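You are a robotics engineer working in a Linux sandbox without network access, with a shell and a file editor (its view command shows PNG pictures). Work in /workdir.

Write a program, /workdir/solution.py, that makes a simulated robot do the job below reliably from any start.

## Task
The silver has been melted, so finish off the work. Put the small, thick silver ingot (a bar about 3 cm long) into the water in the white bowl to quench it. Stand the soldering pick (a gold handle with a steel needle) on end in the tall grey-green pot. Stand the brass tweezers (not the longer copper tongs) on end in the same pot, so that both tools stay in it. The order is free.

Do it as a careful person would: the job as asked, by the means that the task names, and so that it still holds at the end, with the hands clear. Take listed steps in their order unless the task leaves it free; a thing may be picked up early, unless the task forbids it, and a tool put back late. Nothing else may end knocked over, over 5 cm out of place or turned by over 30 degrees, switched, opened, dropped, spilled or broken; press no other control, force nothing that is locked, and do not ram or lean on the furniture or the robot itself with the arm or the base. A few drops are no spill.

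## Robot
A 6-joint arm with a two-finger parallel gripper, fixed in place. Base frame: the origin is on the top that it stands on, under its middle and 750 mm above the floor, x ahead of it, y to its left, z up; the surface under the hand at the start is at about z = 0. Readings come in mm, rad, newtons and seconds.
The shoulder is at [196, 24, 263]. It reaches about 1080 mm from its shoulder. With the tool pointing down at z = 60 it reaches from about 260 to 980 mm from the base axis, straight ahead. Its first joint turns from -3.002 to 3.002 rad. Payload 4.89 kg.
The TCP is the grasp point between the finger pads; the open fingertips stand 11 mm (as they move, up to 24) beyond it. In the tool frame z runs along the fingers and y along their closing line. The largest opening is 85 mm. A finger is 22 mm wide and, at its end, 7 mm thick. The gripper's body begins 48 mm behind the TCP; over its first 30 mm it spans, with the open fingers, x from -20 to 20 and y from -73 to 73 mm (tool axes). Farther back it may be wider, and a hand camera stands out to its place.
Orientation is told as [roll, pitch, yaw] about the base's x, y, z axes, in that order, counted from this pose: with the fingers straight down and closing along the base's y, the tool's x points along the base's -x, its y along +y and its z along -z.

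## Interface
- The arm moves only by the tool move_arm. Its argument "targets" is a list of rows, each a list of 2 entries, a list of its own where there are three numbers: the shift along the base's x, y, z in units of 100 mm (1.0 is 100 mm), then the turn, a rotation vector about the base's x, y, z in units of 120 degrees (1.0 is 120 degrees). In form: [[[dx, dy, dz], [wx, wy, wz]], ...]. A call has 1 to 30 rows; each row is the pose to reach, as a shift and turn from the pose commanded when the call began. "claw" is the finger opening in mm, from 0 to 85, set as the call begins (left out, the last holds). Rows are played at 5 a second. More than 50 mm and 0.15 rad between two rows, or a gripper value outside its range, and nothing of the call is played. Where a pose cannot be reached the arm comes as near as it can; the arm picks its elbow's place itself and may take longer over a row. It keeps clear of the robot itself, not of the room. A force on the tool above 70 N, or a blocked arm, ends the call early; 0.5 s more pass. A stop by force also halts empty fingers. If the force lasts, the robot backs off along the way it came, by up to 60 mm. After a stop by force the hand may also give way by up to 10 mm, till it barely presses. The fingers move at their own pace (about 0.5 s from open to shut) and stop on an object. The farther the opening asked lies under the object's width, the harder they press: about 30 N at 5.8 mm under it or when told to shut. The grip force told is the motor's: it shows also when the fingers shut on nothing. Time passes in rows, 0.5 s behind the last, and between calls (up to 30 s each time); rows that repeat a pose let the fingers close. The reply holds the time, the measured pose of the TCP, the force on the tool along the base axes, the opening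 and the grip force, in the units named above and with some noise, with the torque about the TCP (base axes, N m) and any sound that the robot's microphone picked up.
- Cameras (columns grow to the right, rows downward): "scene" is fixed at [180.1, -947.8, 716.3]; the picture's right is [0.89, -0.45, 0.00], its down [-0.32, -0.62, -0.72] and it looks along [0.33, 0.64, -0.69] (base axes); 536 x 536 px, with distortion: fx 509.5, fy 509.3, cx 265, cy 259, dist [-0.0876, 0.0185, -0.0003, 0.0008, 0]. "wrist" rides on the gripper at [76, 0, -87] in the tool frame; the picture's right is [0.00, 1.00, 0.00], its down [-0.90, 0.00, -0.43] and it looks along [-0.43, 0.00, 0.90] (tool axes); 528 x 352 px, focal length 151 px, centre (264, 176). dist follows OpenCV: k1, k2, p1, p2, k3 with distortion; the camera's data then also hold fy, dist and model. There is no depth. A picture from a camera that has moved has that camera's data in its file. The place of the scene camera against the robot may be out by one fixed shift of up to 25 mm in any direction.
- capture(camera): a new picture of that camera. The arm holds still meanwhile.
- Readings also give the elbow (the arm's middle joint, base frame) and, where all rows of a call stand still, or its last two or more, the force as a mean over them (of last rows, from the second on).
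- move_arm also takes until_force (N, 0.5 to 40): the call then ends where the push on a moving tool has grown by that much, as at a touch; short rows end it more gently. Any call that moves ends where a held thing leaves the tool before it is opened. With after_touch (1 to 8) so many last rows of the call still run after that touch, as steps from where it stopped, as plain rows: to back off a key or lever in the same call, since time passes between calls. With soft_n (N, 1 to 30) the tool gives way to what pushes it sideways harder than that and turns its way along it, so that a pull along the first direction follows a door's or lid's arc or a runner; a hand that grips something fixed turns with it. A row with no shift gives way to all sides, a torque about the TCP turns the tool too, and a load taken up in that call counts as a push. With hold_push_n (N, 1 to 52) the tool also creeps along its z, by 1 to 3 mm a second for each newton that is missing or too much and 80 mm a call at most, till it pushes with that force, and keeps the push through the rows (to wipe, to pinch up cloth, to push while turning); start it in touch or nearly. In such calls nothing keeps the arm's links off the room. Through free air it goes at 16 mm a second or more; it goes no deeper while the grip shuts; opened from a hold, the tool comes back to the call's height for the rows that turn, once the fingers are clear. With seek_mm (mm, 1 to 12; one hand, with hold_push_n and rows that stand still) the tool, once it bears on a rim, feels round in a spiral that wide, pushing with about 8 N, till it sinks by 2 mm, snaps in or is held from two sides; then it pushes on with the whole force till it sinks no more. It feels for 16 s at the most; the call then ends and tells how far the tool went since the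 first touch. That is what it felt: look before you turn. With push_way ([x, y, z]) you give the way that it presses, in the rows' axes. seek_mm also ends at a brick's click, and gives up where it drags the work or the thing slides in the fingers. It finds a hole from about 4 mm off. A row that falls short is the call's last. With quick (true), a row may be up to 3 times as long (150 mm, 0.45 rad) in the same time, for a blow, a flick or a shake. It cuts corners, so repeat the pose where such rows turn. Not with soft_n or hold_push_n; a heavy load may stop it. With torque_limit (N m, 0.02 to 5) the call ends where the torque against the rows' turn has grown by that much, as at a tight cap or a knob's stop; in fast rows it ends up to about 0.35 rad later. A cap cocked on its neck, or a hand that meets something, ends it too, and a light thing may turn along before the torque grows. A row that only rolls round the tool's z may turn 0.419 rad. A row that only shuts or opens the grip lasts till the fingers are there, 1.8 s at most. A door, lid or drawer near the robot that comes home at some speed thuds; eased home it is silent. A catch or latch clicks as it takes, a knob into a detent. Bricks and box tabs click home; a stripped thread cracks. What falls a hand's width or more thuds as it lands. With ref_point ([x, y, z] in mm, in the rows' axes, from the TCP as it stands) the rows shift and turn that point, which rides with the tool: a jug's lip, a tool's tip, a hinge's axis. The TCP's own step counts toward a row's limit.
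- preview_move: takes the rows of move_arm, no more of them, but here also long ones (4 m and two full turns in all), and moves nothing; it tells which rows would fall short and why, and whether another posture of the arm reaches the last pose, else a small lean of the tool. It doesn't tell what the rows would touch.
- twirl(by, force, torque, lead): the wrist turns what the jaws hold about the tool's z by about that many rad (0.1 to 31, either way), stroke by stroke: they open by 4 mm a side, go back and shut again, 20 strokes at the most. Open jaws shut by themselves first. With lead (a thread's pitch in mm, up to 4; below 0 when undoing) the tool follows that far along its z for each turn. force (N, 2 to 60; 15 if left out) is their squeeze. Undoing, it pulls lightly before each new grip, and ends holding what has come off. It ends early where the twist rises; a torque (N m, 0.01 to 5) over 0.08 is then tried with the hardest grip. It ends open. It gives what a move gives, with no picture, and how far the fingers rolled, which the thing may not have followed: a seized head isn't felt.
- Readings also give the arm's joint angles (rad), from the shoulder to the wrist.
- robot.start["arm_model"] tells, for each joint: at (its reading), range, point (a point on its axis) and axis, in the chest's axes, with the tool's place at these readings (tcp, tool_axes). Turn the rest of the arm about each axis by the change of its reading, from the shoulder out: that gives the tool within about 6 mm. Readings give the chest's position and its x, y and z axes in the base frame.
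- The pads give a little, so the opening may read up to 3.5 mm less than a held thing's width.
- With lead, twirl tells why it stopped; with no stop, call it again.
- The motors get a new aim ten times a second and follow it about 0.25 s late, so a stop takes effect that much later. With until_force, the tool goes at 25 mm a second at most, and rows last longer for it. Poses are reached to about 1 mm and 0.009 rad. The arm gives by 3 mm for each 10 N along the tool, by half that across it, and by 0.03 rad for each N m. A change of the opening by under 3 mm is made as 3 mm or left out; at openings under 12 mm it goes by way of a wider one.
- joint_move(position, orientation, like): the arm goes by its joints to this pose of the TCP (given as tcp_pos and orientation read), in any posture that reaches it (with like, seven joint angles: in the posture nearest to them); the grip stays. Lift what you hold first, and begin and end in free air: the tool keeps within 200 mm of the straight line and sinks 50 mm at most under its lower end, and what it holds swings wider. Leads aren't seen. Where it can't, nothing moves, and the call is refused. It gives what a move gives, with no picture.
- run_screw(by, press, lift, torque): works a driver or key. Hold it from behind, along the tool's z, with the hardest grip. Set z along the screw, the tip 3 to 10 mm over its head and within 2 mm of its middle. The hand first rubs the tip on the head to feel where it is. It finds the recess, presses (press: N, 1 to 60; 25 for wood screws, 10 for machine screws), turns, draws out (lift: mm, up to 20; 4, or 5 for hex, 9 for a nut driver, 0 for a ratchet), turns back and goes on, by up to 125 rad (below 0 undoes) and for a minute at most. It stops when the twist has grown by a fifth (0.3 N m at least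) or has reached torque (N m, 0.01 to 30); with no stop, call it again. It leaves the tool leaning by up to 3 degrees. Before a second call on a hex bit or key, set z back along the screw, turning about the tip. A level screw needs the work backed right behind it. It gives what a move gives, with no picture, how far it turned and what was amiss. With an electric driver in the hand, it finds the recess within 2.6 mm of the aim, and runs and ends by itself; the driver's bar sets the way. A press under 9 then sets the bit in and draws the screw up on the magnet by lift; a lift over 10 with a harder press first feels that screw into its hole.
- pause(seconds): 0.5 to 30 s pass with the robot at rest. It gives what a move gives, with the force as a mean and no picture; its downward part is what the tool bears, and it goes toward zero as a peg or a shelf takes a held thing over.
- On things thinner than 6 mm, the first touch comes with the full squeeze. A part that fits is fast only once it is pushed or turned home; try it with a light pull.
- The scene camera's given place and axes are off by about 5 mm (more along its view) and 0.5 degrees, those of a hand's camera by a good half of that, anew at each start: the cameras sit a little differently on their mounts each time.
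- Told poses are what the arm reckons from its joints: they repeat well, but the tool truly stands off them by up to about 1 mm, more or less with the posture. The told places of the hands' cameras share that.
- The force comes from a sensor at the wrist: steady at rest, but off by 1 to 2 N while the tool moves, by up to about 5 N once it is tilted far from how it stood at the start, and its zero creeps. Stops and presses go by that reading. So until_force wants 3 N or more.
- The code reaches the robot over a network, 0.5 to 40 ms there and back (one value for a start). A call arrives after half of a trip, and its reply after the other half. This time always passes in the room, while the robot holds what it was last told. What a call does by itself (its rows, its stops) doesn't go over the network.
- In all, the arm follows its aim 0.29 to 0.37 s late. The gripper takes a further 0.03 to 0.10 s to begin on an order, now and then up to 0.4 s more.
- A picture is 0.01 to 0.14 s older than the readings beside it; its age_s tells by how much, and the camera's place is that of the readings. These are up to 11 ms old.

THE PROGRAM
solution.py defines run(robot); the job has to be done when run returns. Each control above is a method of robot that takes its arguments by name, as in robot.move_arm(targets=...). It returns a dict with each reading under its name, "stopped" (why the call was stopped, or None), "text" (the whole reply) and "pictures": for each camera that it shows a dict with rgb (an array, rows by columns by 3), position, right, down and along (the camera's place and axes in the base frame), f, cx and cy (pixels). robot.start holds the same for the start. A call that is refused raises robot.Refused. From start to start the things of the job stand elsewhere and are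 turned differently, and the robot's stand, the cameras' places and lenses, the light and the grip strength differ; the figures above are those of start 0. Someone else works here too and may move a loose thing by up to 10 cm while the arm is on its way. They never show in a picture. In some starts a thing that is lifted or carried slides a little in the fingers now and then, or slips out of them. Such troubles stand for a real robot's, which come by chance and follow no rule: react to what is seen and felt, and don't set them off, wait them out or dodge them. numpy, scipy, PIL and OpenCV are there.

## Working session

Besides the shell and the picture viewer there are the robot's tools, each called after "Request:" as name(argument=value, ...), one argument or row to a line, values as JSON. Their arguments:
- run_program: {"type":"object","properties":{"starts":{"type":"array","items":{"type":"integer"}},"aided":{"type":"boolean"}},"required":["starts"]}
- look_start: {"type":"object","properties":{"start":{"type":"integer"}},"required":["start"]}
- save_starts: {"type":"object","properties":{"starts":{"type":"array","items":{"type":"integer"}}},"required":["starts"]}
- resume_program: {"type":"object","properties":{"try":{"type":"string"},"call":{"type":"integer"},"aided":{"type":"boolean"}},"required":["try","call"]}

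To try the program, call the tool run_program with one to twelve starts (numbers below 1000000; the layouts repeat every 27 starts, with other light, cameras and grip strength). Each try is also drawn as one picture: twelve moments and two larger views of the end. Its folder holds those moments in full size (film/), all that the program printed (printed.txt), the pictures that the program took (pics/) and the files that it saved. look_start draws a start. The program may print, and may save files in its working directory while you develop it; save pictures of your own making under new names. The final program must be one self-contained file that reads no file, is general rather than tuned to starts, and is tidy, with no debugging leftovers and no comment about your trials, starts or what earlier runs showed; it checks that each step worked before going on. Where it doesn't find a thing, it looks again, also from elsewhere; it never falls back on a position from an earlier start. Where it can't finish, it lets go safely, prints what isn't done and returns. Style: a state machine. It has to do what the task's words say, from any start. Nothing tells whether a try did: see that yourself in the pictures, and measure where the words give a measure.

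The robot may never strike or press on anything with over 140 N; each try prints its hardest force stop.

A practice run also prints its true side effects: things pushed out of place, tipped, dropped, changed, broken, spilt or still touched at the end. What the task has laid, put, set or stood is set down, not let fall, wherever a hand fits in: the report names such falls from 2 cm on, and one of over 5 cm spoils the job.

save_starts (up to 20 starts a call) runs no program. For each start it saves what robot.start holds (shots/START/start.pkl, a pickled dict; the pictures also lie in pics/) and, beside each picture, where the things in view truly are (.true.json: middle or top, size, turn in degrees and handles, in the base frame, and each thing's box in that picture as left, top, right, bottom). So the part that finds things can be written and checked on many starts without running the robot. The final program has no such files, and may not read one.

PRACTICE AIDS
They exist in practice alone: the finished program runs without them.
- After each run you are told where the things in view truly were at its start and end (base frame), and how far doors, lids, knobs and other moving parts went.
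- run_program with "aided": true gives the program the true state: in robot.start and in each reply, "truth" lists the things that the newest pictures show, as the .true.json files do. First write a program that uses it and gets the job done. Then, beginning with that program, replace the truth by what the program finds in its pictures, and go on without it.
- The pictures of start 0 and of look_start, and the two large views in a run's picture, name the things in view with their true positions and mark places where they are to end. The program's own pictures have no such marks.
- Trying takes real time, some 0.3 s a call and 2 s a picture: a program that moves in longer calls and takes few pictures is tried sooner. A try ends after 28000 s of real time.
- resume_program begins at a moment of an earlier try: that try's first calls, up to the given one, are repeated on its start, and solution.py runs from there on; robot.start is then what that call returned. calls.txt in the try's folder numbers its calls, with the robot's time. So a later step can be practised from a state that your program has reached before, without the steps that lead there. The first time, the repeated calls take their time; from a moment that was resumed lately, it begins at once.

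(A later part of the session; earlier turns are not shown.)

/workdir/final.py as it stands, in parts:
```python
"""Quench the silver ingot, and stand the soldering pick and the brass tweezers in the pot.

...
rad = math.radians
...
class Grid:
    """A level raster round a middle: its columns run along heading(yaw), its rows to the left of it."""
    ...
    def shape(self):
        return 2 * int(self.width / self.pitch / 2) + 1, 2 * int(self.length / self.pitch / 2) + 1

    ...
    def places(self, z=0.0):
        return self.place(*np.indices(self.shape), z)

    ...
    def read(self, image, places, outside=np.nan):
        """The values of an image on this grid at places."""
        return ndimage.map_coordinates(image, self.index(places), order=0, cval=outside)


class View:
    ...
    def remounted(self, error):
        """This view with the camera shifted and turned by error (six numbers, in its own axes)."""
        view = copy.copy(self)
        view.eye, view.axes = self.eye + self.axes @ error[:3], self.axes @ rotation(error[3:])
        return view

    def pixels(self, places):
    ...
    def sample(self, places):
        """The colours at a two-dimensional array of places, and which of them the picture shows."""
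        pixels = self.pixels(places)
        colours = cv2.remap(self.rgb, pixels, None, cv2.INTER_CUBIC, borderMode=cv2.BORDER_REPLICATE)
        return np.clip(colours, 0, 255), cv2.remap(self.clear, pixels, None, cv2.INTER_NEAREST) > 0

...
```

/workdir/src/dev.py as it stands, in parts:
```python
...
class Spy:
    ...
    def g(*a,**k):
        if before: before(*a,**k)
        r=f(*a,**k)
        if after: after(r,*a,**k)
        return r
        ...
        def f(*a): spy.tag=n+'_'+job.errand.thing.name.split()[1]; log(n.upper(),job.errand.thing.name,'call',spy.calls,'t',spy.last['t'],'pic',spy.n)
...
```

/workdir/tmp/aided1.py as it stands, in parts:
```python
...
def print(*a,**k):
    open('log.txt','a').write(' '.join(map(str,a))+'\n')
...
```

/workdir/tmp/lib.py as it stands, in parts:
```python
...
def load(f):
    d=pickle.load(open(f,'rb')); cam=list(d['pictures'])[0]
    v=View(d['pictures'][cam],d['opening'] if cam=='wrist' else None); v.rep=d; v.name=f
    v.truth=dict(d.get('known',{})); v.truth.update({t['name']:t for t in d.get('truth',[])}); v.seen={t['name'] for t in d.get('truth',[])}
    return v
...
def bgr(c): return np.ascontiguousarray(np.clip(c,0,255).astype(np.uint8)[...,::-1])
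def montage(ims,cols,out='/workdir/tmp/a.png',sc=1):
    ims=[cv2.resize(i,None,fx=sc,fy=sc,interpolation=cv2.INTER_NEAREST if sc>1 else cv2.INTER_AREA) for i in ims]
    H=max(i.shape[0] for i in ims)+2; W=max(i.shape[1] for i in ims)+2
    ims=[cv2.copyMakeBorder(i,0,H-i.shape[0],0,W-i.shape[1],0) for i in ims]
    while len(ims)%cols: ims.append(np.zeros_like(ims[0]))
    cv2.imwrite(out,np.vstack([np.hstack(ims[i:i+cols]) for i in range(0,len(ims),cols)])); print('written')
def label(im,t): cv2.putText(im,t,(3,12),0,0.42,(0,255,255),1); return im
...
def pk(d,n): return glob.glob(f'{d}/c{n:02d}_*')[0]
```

```bash
cd /workdir && grep "out of" runs/015_start15/log.txt | grep stop | sed -n '4,6p;19,21p' | cut -c1-260; python3 - <<'E'
import cv2,glob
fs=sorted(glob.glob('/workdir/runs/015_start15/film/*')); print([f.split('/')[-1] for f in fs])
im=[cv2.imread(f) for f in fs if 'scene' in f or True][-3:]
H=max(i.shape[0] for i in im); import numpy as np
cv2.imwrite('/workdir/tmp/a.png',np.hstack([cv2.copyMakeBorder(i,0,H-i.shape[0],0,0,0) for i in im])[:, :1100])
import pickle
s=pickle.load(open('/workdir/shots/15/start.pkl','rb')); print(s['arm_model']); print(s['text'][:700])
E
```

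```text
   stop 445 989.0  ["out of reach, approached as far as the arm can: row 2 (row 2: the arm would meet the robot's body; short by 23.0 mm and 0.0 rad)"] [-10.0, -423.2, 188.6] F [0.4, 0.0, 0.4] op 84.8
   stop 446 990.5  ["out of reach, approached as far as the arm can: row 1 (row 1: the arm would meet the robot's body; short by 23.0 mm and 0.0 rad)"] [-10.0, -423.0, 191.8] F [0.8, 0.2, 0.5] op 84.8
   stop 447 991.9  ["out of reach, approached as far as the arm can: row 1 (row 1: the arm would meet the robot's body; short by 23.0 mm and 0.0 rad)"] [-10.0, -423.0, 191.7] F [0.9, 0.2, 0.4] op 84.8
   stop 460 1035.9  ["out of reach, approached as far as the arm can: row 1 (row 1: the arm would meet the robot's body; short by 23.0 mm and 0.0 rad)"] [-10.0, -423.0, 191.7] F [0.8, 0.1, 0.4] op 84.8
   stop 461 1036.9  ["out of reach, approached as far as the arm can: row 1 (row 1: the arm would meet the robot's body; short by 23.0 mm and 0.0 rad)"] [-10.0, -423.0, 191.7] F [0.7, 0.4, 0.3] op 84.8
['00_0s.png', '01_50s.png', '02_77s.png', '03_119s.png', '04_158s.png', '05_208s.png', '06_288s.png', '07_368s.png', '08_478s.png', '09_671s.png', '10_831s.png', '11_1037s.png']
{'at': [-1.94866, 0.73304, 0.0, 0.93951, 1.67237, 1.5708, -1.94866], 'range': [[-2.96706, 2.96706], [-1.65806, 1.95477], [0.0, 0.0], [0.03491, 2.86234], [-1.15192, 4.76475], [-2.96706, 2.96706], [-3.05433, 3.05433]], 'point': [[60.0, 0.0, 0.0], [188.3, -50.9, 0.0], [188.3, -50.9, 0.0], [-38.4, -266.9, 315.9], [-182.3, -629.3, 276.1], [-64.3, -676.2, 276.1], [-101.2, -769.1, 176.1]], 'axis': [[0.0, 0.0, 1.0], [0.9294, -0.369, 0.0], [0.0, 0.0, 0.0], [0.9294, -0.369, 0.0], [-0.9294, 0.369, 0.0], [0.369, 0.9294, 0.0001], [0.0, 0.0001, -1.0]], 'slides': [False, False, False, False, False, False, False], 'tcp':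 [-101.2, -769.1, 34.0], 'tool_axes': [[-1.0, 0.0001, 0.0], [0.0001, 1.0, 0.0001], [0.0, 0.0001, -1.0]]}
t: 0.0
tcp_pos: [-101.3, -769.1, 297.1]
orientation: [0.0, 0.0, 0.0]
ft_force: [0.0, 0.0, 0.0]
moment: [0.0, 0.0, 0.0]
opening: 85.2
gripper_force: 0.0
joint angles: [-1.95, 0.733, 0.0, 0.939, 1.672, 1.571, -1.948]
elbow: [-37.9, -266.9, 578.9]
chest position: [0.0, -0.2, 263.0]
chest axes: [[1.0, 0.0, 0.0], [0.0, 1.0, 0.0], [0.0, 0.0, 1.0]]
```

View /workdir/tmp/a.png

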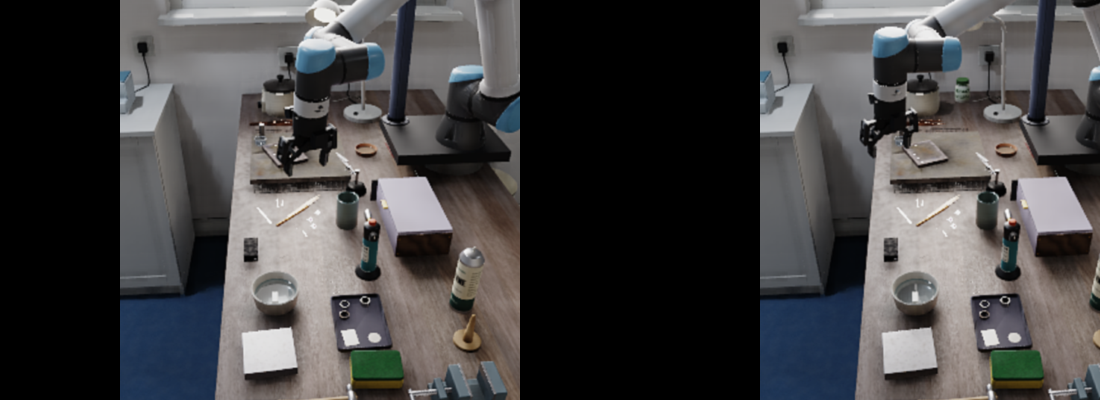

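```bash
cd /workdir && sed -n '/forced drop) brass/,/CHECK brass tweezers call 2[5-9]/p' runs/015_start12/log.txt | grep -v "^FIND\|^CHECK\|^TAKE\|^CARRY\|SETBACK\|confirm True grey\|star" | sed 's/   */ /g; s/brass tweezers/tw/; s/stopped in row.*\[\] //' | cut -c1-130 | head -40; echo; sed -n '/forced drop) brass/,/SET_DOWN the/p' runs/015_start8/log.txt | grep -v "^FIND\|^CHECK\|^TAKE\|^CARRY\|SETBACK" | sed 's/   */ /g; s/brass tweezers/tw/; s/stopped in row.*\[\] //' | cut -c1-130; python3 - <<'E'
exec(open('/workdir/tmp/lib.py').read())
ims=[]
for d,k in (('runs/015_start12',1),('runs/015_start12',2),('runs/015_start12',3),('runs/015_start8',1),('runs/015_start7',1)):
    fs=sorted(glob.glob(d+'/c*take_tweezers.pkl'),key=lambda f:int(os.path.basename(f)[1:].split('_')[0])); v=load(fs[k]); v=v.remounted(v.rep['mounting'])
    t=v.truth['brass tweezers']; g=Grid(np.array(t['centre']),rad(t['yaw']),190,60,.4); n=int(os.path.basename(fs[k])[1:].split('_')[0])
    w=load(pk(d,n-3)).remounted(v.rep['mounting'])
    ims+=[label(bgr(x.sample(g.places(4))[0]),f"{d[9:]} {t['tilt']}") for x in (w,v)]
montage(ims,2)
E
```

```text
 moved tw [279.0, -510.0, 5.0] -> [303.0, -520.0, 5.0] 125.0 90
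 found tw [ 302.56 -519.35 5. ] 0.64 err al 0.8 ac -0.0 z 0 turn -0.4
 plan {'along': -47.0, 'turn': 180, 'pitch': 35, 'cost': 0.0} clear 30
 confirm True [ 304.68 -518.73 5. ] 0.55 err al 0.1 ac -2.1 z 0 turn -1.1
 stop 176 327.4 [333.8, -561.4, 26.2] F [0.7, 2.0, 0.3] op 20.0
 grip 0.0 -> 9.2 44.1 [ 333.9 -561.3 27.2]
 plan {'yaw': -56, 'pitch': -43, 'offset': [-3.9, 5.8, 0.0], 'cost': 0.0} clear 30
 stop 181 334.4 [422.6, -511.2, 170.7] F [0.0, 2.2, -0.8] op 0.0
 moved tw [303.0, -520.0, 5.0] -> [366.0, -468.0, 2.0] 171.0 88
 found tw [ 366.29 -468.33 5. ] 0.86 err al -0.3 ac 0.3 z 3 turn -0.2
 plan {'along': -20, 'turn': 0, 'pitch': 0, 'cost': 3.0, 'to_shift': True} clear 23
 confirm True [ 370.32 -469.69 5. ] 0.59 err al -4.5 ac 1.0 z 3 turn -0.9
 stop 203 367.6 [390.0, -474.1, 26.3] F [0.0, 0.3, 1.4] op 20.0
 grip 0.0 -> 9.6 43.8 [ 389.8 -473.9 27.2]
LAY_ASIDE tw call 206 t 372.3 pic 60
 plan {'cost': 0.1} [ 336. -616. 5.] clear 30
 stop 207 374.2 [389.7, -473.2, 84.5] F [0.3, 0.2, 0.0] op 0.0
 moved tw [366.0, -468.0, 2.0] -> [360.0, -500.0, 5.0] 163.0 172
 found tw [ 362.57 -499.21 5. ] 0.72 err al -2.2 ac -1.5 z 0 turn 0.4
 plan {'along': -39.0, 'turn': 180, 'pitch': 18, 'cost': 1.0} clear 8
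 confirm True [ 362.77 -498.54 5. ] 0.57 err al -2.2 ac -2.2 z 0 turn -0.3
 stop 228 403.2 [400.4, -510.2, 26.6] F [0.4, 0.5, 0.4] op 19.6
 grip 0.0 -> 2.4 38.2 [ 400.5 -510.2 27.5]
 plan {'yaw': -18, 'pitch': -60, 'offset': [-6.7, 2.1, 0.0], 'cost': 0.0} clear 30
 inhand [ 3. -0. -0.] tilt 103 exp 78 op 2.4
 confirm True [ 492.26 -479.52 85. ] 0.67 err al 2.7 ac -1.9 z 42
 inhand [ 2. -1. 0.] tilt 103 exp 78 op 2.4
 moved short silver wire [399.0, -517.0, 0.0] -> [447.0, -577.0, 0.0] -169.0 180
 inhand [ 2. -0. -0.] tilt 103 exp 78 op 2.4
SET_DOWN tw call 243 t 423.7 pic 70
 stop 246 432.1 [485.8, -475.7, 116.0] F [0.5, -2.2, -0.3] op 2.4
 foot at [ 485.54 -476.74 7.18]
 grip 20.0 -> 20.0 0.1 [ 485.7 -475.6 116.5]
 moved tw [541.0, -495.0, 133.0] -> [496.0, -483.0, 63.0] 163.0 118
 found soldering pick [ 323.63 -517.7 4. ] 0.83 err al -1.6 ac -0.7 z 0 turn 0.1
 plan {'along': 22.0, 'turn': 0, 'pitch': 35, 'cost': 0.0} clear 30
 confirm True [ 322.62 -518.67 4. ] 0.83 err al -1.6 ac 0.7 z 0 turn 0.8
 stop 271 471.5 [303.4, -499.6, 26.4] F [0.1, -1.9, 0.1] op 20.4
 grip 0.0 -> 7.6 43.7 [ 303.5 -499.4 27.2]
 plan {'yaw': -375, 'pitch': -43, 'offset': [-13.9, -5.6, 0.0], 'cost': 0.7} clear 10

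 moved tw [279.0, -510.0, 5.0] -> [280.0, -439.0, 8.0] 151.0 4
 found tw [ 279.29 -440.34 5. ] 0.61 err al -0.0 ac 1.5 z -3 turn -0.3
 plan {'along': -47.0, 'turn': 180, 'pitch': 35, 'cost': 0.0} clear 30
 confirm True [ 253.66 -425.95 5. ] 0.49 err al 29.4 ac 1.4 z -3 turn 1.1
 stop 144 243.5 [299.2, -449.7, 26.1] F [-0.4, 0.1, 2.1] op 19.7
 grip 0.0 -> 3.5 20.7 [ 299.6 -449.8 27.1]
 plan {'yaw': -13, 'pitch': -43, 'offset': [-6.8, 1.5, 0.0], 'cost': 0.1} clear 30
 inhand [-23. 1. -19.] tilt 75 exp 78 op 3.2
 confirm True [ 317.29 -380.47 85. ] 0.69 err al 1.4 ac 0.2 z 42
 inhand [-22. 0. -19.] tilt 76 exp 78 op 3.2
 inhand [-23. 1. -19.] tilt 76 exp 78 op 3.2
SET_DOWN tw call 159 t 264.8 pic 44
written
```

View /workdir/tmp/a.png

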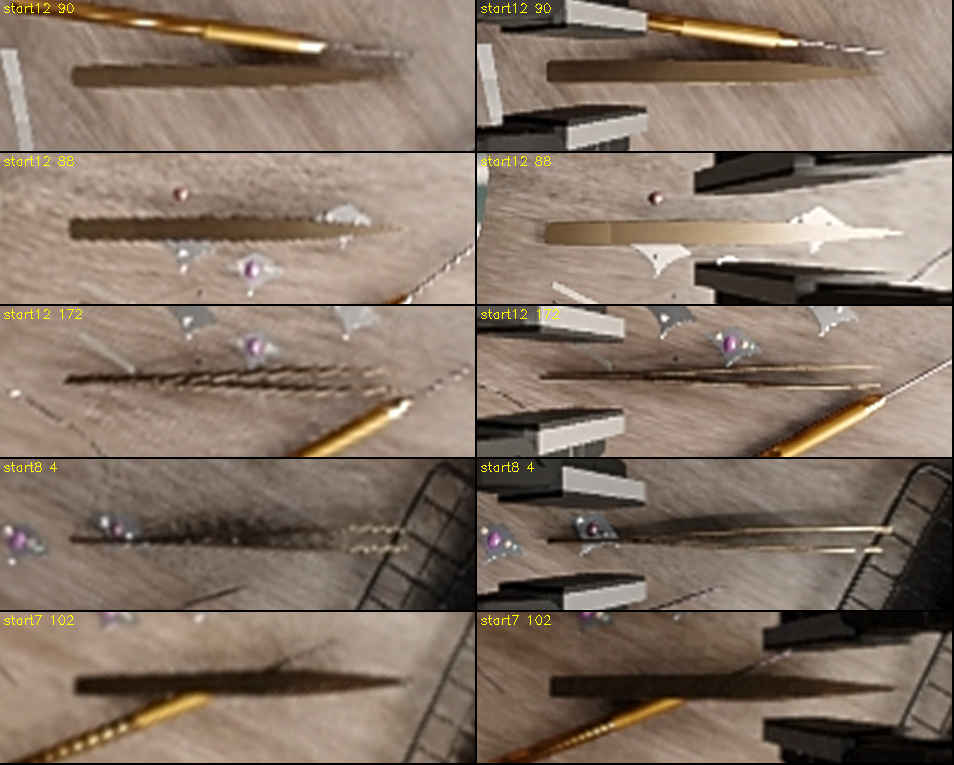

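```bash
cd /workdir && cat > tmp/t21.py <<'E'
exec(open('/workdir/tmp/lib.py').read())
ims=[]
for kind in ('in_tweezers','out_tweezers','in_pick','out_pick'):
    row=[]
    for d in sorted(glob.glob('runs/015_*')):
        fs=sorted(glob.glob(d+f'/c*_{kind}.pkl'))
        if not fs: continue
        v=load(fs[0]); v=v.remounted(v.rep['mounting']); n=int(os.path.basename(fs[0])[1:].split('_')[0]); P=pickle.load(open(f'{d}/pot{n}.pkl','rb'))
        px=v.pixels(P[None])[0].astype(int); im=bgr(v.rgb); im=cv2.copyMakeBorder(im,60,60,0,0,0)
        row.append(label(cv2.resize(im[px[1]+60-45:px[1]+60+50,264-45:264+45][::-1,::-1],None,fx=2,fy=2,interpolation=cv2.INTER_CUBIC),d[14:]+kind[:5]))
    ims+=(row+[np.zeros((10,10,3),np.uint8)]*7)[:7]
montage(ims,7)
E
python3 tmp/t21.py
```

```text
written
```

View /workdir/tmp/a.png

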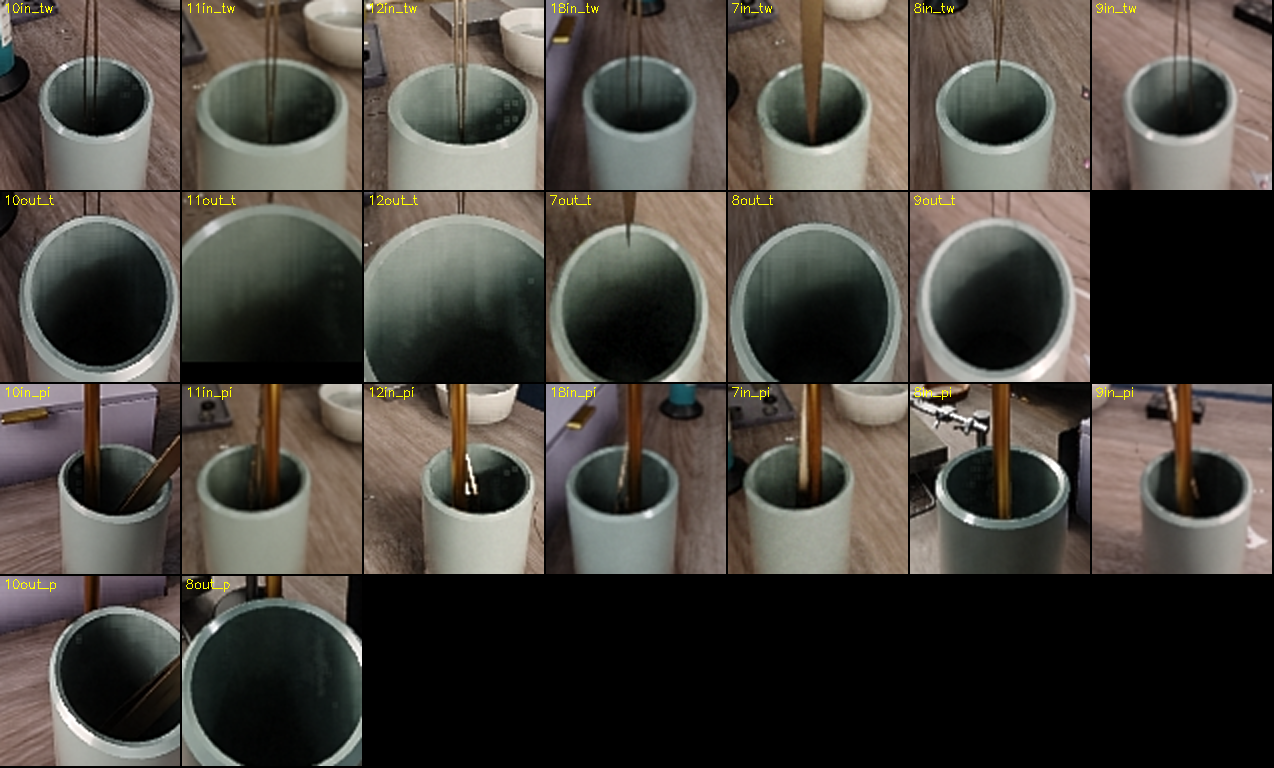

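```bash
cd /workdir && ls && wc -l src/*.py && cat build.sh && cat src/a_head.py src/b_arm.py
```

```text
build.sh
final.py
pics
runs
shots
solution.py
src
start0
tmp
   21 src/a_head.py
  242 src/b_arm.py
  183 src/c_view.py
   62 src/collect.py
  318 src/d_find.py
   64 src/dev.py
  181 src/e_plan.py
  182 src/f_scout.py
  249 src/g_job.py
 1502 total
cd /workdir; cat src/[a-z]_*.py > final.py
case "$1" in final) cp final.py solution.py;; dev) cat final.py src/dev.py > solution.py;; *) cat final.py src/dev.py "$1" > solution.py;; esac
python3 -c "import solution" && wc -l solution.py
"""Quench the silver ingot, and stand the soldering pick and the brass tweezers in the pot.

A state machine drives the job. Things are found by their size, shape and colour in pictures
that are laid onto level planes; a height map from wrist-camera stereo keeps the hand clear of
everything else. Lengths are in mm, angles in rad, places in the base frame.
"""
import copy
import enum
import functools
import itertools
import math
from dataclasses import dataclass, replace

import cv2
import numpy as np
from scipy import ndimage, optimize
from scipy.spatial import KDTree
from scipy.spatial.transform import Rotation

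rad = math.radians
UP = np.array([0.0, 0.0, 1.0])


# ---------------------------------------------------------------- geometry and the arm

CAMERA = np.array([76.0, 0.0, -87.0])       # the wrist camera, in the tool frame


def wrap(angle):
    return (angle + math.pi) % (2 * math.pi) - math.pi


def heading(angle):
    return np.array([math.cos(angle), math.sin(angle), 0.0])


def circle(radius, count):
    return radius * np.array([heading(2 * math.pi * i / count) for i in range(count)])


def spot(xy, z=0.0):
    return np.array([xy[0], xy[1], z], float)


def apart(a, b):
    """Level distance between two places."""
    return math.hypot(a[0] - b[0], a[1] - b[1])


def rotation(vector):
    return cv2.Rodrigues(np.asarray(vector, float))[0]


def tool_axes(yaw, pitch):
    """Axes (columns) of a tool with a level closing line; pitch > 0 raises the camera's side."""
    return rotation(UP * yaw) @ rotation([0.0, pitch, 0.0]) @ np.diag([-1.0, 1.0, -1.0])


@dataclass(frozen=True)
class Pose:
    place: np.ndarray
    yaw: float
    pitch: float

    @staticmethod
    def putting(point, target, yaw, pitch):
        """The pose that puts a point of the tool frame at target."""
        return Pose(np.asarray(target, float) - tool_axes(yaw, pitch) @ point, yaw, pitch)

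    @property
    def axes(self):
        return tool_axes(self.yaw, self.pitch)

    def to_base(self, points):
        return self.place + np.asarray(points) @ self.axes.T

    def to_tool(self, points):
        return (np.asarray(points) - self.place) @ self.axes

    def shifted(self, by):
        return replace(self, place=self.place + by)

    def backed(self, by):
        return self.shifted(-by * self.axes[:, 2])

    def at_height(self, z):
        return replace(self, place=spot(self.place, z))

    def wound_like(self, other):
        """The same pose, with its yaw within half a turn of the other's."""
        return replace(self, yaw=other.yaw + wrap(self.yaw - other.yaw))

    def way_to(self, other, step, turn=0.13):
        """Evenly spaced poses up to other, at most step (mm) and turn (rad) apart."""
        shift, yaw, pitch = other.place - self.place, other.yaw - self.yaw, other.pitch - self.pitch
        count = max(1, math.ceil(max(np.linalg.norm(shift) / step, math.hypot(yaw, pitch) / turn)))
        return [Pose(self.place + shift * s, self.yaw + yaw * s, self.pitch + pitch * s)
                for s in np.arange(1, count + 1) / count]


def fingertip(opening):
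    """How far the fingertips stand beyond the TCP: they swing on links 57 mm long."""
    return 24.0 - 57.0 + math.sqrt(57.0 ** 2 - (opening / 2 - 5.0) ** 2)


def hand_parts(opening):
    """The hand as lofted boxes: each part is a list of (x0, x1, y0, y1, z) in the tool frame."""
    gap, tip, knuckle = opening / 2, fingertip(opening), 63.0 + 0.12 * opening
    parts = [[(-20, 20, -20, 20, -52), (-28, 28, -42, 42, -85), (-38, 38, -38, 38, -100)]]
    for side in (-1, 1):
        finger = [(-11, 11, gap, gap + 7, tip), (-11, 11, gap, gap + 12, tip - 40)]
        linkage = [(-17, 17, gap, gap + 24, tip - 44),
                   (-19, 19, 0.25 * gap + 4, knuckle, -62 - 0.12 * opening),
                   (-19, 19, 4, knuckle - 4, -90)]
        parts += [[(x0, x1, side * y0, side * y1, z) for x0, x1, y0, y1, z in part]
                  for part in (finger, linkage)]
    return parts


HAND_BACK = [[(-38, 38, -38, 38, -100), (-38, 38, -38, 38, -200)],      # body
                 [(-57, -36, -16, 16, -84), (-57, -36, -16, 16, -130)],     # plug
                 [(66, 98, -15, 15, -84), (62, 98, -15, 15, -122)],         # camera
                 [(-60, 60, -60, 60, -200), (-60, 60, -60, 60, -280)]]      # wrist


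@functools.cache
def hand_points(opening):
    """Points on the skin of the hand, some 8 mm apart, in the tool frame."""
    points = []
    for part in hand_parts(opening) + HAND_BACK:
        for near, far in zip(part, part[1:]):
            for x0, x1, y0, y1, z in np.linspace(near, far, int(abs(far[4] - near[4]) / 8) + 2):
                points += [(x, y, z) for x in np.linspace(x0, x1, int(abs(x1 - x0) / 8) + 2)
                           for y in (y0, y1)]
                points += [(x, y, z) for y in np.linspace(y0, y1, int(abs(y1 - y0) / 8) + 2)
                           for x in (x0, x1)]
    return np.array(points)


class Chain:
    """The arm's joints: tells whether, and in what posture, it reaches a pose."""

    def __init__(self, start):
        model = start["arm_model"]
        origin, chest = np.array(start["chest position"]), np.array(start["chest axes"])
        self.used = [i for i, axis in enumerate(model["axis"]) if np.linalg.norm(axis) > 0.5]
        self.home = np.array(model["at"])[self.used]
        self.low, self.high = np.array(model["range"])[self.used].T
        self.points = origin + np.array(model["point"])[self.used] @ chest
        self.axes = np.array(model["axis"])[self.used] @ chest
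        self.axes /= np.linalg.norm(self.axes, axis=1, keepdims=True)
        self.tcp = origin + np.array(model["tcp"]) @ chest
        self.tool = (np.array(model["tool_axes"]) @ chest).T
        self.home_yaw = math.atan2(-self.tool[0, 1], self.tool[1, 1])

    def forward(self, angles):
        """The joints' points and axes, the TCP and the tool's axes."""
        turn, shift, points, axes = np.eye(3), np.zeros(3), [], []
        for point, axis, angle in zip(self.points, self.axes, angles - self.home):
            points.append(turn @ point + shift)
            axes.append(turn @ axis)
            turn = turn @ rotation(axis * angle)
            shift = points[-1] - turn @ point
        return np.array(points), np.array(axes), turn @ self.tcp + shift, turn @ self.tool

    def bearing(self, place):
        return math.atan2(place[1] - self.points[0][1], place[0] - self.points[0][0])

    def solve(self, pose, margin=0.25):
        """Joint angles for a pose, or None. The last joint follows the yaw without wrapping."""
        swing = wrap(self.bearing(pose.place) - self.bearing(self.tcp))
        angles, goal = self.home.copy(), pose.axes
        angles[0] += swing
        angles[-1] += swing - (pose.yaw - self.home_yaw)
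        for _ in range(30):
            points, axes, tcp, tool = self.forward(angles)
            error = np.r_[pose.place - tcp, 300 * cv2.Rodrigues(goal @ tool.T)[0].ravel()]
            if np.abs(error).max() < 1.0:
                spare = np.minimum(angles - self.low, self.high - angles)
                return angles if spare[:-1].min() > margin and spare[-1] > 0.5 * margin else None
            jacobian = np.vstack([np.cross(axes, tcp - points).T, 300 * axes.T])
            change = np.linalg.solve(jacobian.T @ jacobian + 100 * np.eye(6), jacobian.T @ error)
            angles += change / max(1.0, np.abs(change).max() / 0.35)
        return None

    def reachable(self, pose):
        """The same pose with its yaw wound so that the arm reaches it, or None."""
        middle = self.home_yaw + self.home[-1] + wrap(self.bearing(pose.place) - self.bearing(self.tcp))
        nearest = wrap(pose.yaw - middle)
        windings = [nearest] + ([nearest - math.copysign(2 * math.pi, nearest)] if abs(nearest) > 2.4 else [])
        for winding in windings:
            wound = replace(pose, yaw=middle + winding)
            if self.solve(wound) is not None:
                return wound
        return None

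    def wrist_points(self, poses):
        """Points along the forearm and the wrist in these poses; None unless the arm reaches them all
        without winding its last joint round."""
        last = self.reachable(poses[-1])
        postures = [None] if last is None else [self.solve(pose.wound_like(last), 0.12) for pose in poses]
        if any(angles is None for angles in postures):
            return None
        joints = np.array([self.forward(angles)[0] for angles in postures])
        return np.linspace(joints[:, 2:4], joints[:, 3:5], 8).reshape(-1, 3)


class Setback(Exception):
    """A step didn't come off as planned."""


class Slipped(Setback):
    """The held thing has left the fingers."""


class Arm:
    """Moves the tool between poses, and keeps the last readings."""

    def __init__(self, robot):
        self.robot = robot
        self.chain = Chain(robot.start)
        self.pose = Pose(np.zeros(3), self.chain.home_yaw, 0.0)
        self.adopt(robot.start)

    def adopt(self, reading):
        self.opening = reading["opening"]
        self.axes = Rotation.from_euler("xyz", reading["orientation"]).as_matrix() @ tool_axes(0.0, 0.0)
        yaw = self.pose.yaw + wrap(math.atan2(-self.axes[0, 1], self.axes[1, 1]) - self.pose.yaw)
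        self.pose = Pose(np.array(reading["tcp_pos"], float), yaw, math.atan2(self.axes[2, 0], -self.axes[2, 2]))

    def play(self, poses, **options):
        """Runs through the poses and comes to rest. Returns why it stopped early, or None."""
        for first in range(0, len(poses), 24):
            part = poses[first:first + 24]
            rows = [[((pose.place - self.pose.place) / 100).tolist(),
                     (Rotation.from_matrix(pose.axes @ self.axes.T).as_rotvec() / rad(120)).tolist()]
                    for pose in part + part[-1:]]
            try:
                reading = self.robot.move_arm(targets=rows, **options)
            except self.robot.Refused as refusal:
                raise Setback(f"a move was refused: {refusal}") from refusal
            self.adopt(reading)
            if "left the tool" in (reading["stopped"] or ""):
                raise Slipped("it slipped out of the fingers")
            if "out of reach" in reading["text"]:
                raise Setback("a pose was out of reach")
            if reading["stopped"]:
                return reading["stopped"]
        return None

    def move(self, goal, step=40.0, **options):
        stopped = self.play(self.pose.way_to(goal, step), **options)
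        if stopped:
            raise Setback(stopped)

    def feel(self, near, far):
        """Goes slowly to near and creeps on to far. Returns whether the tool touched something."""
        return bool(self.play(self.pose.way_to(near, 10.0), until_force=4.0)
                    or self.play(near.way_to(far, 2.0), until_force=3.5))

    def grip(self, opening):
        """Sets the fingers, and waits for them."""
        self.play([self.pose] * 4, claw=opening)
```

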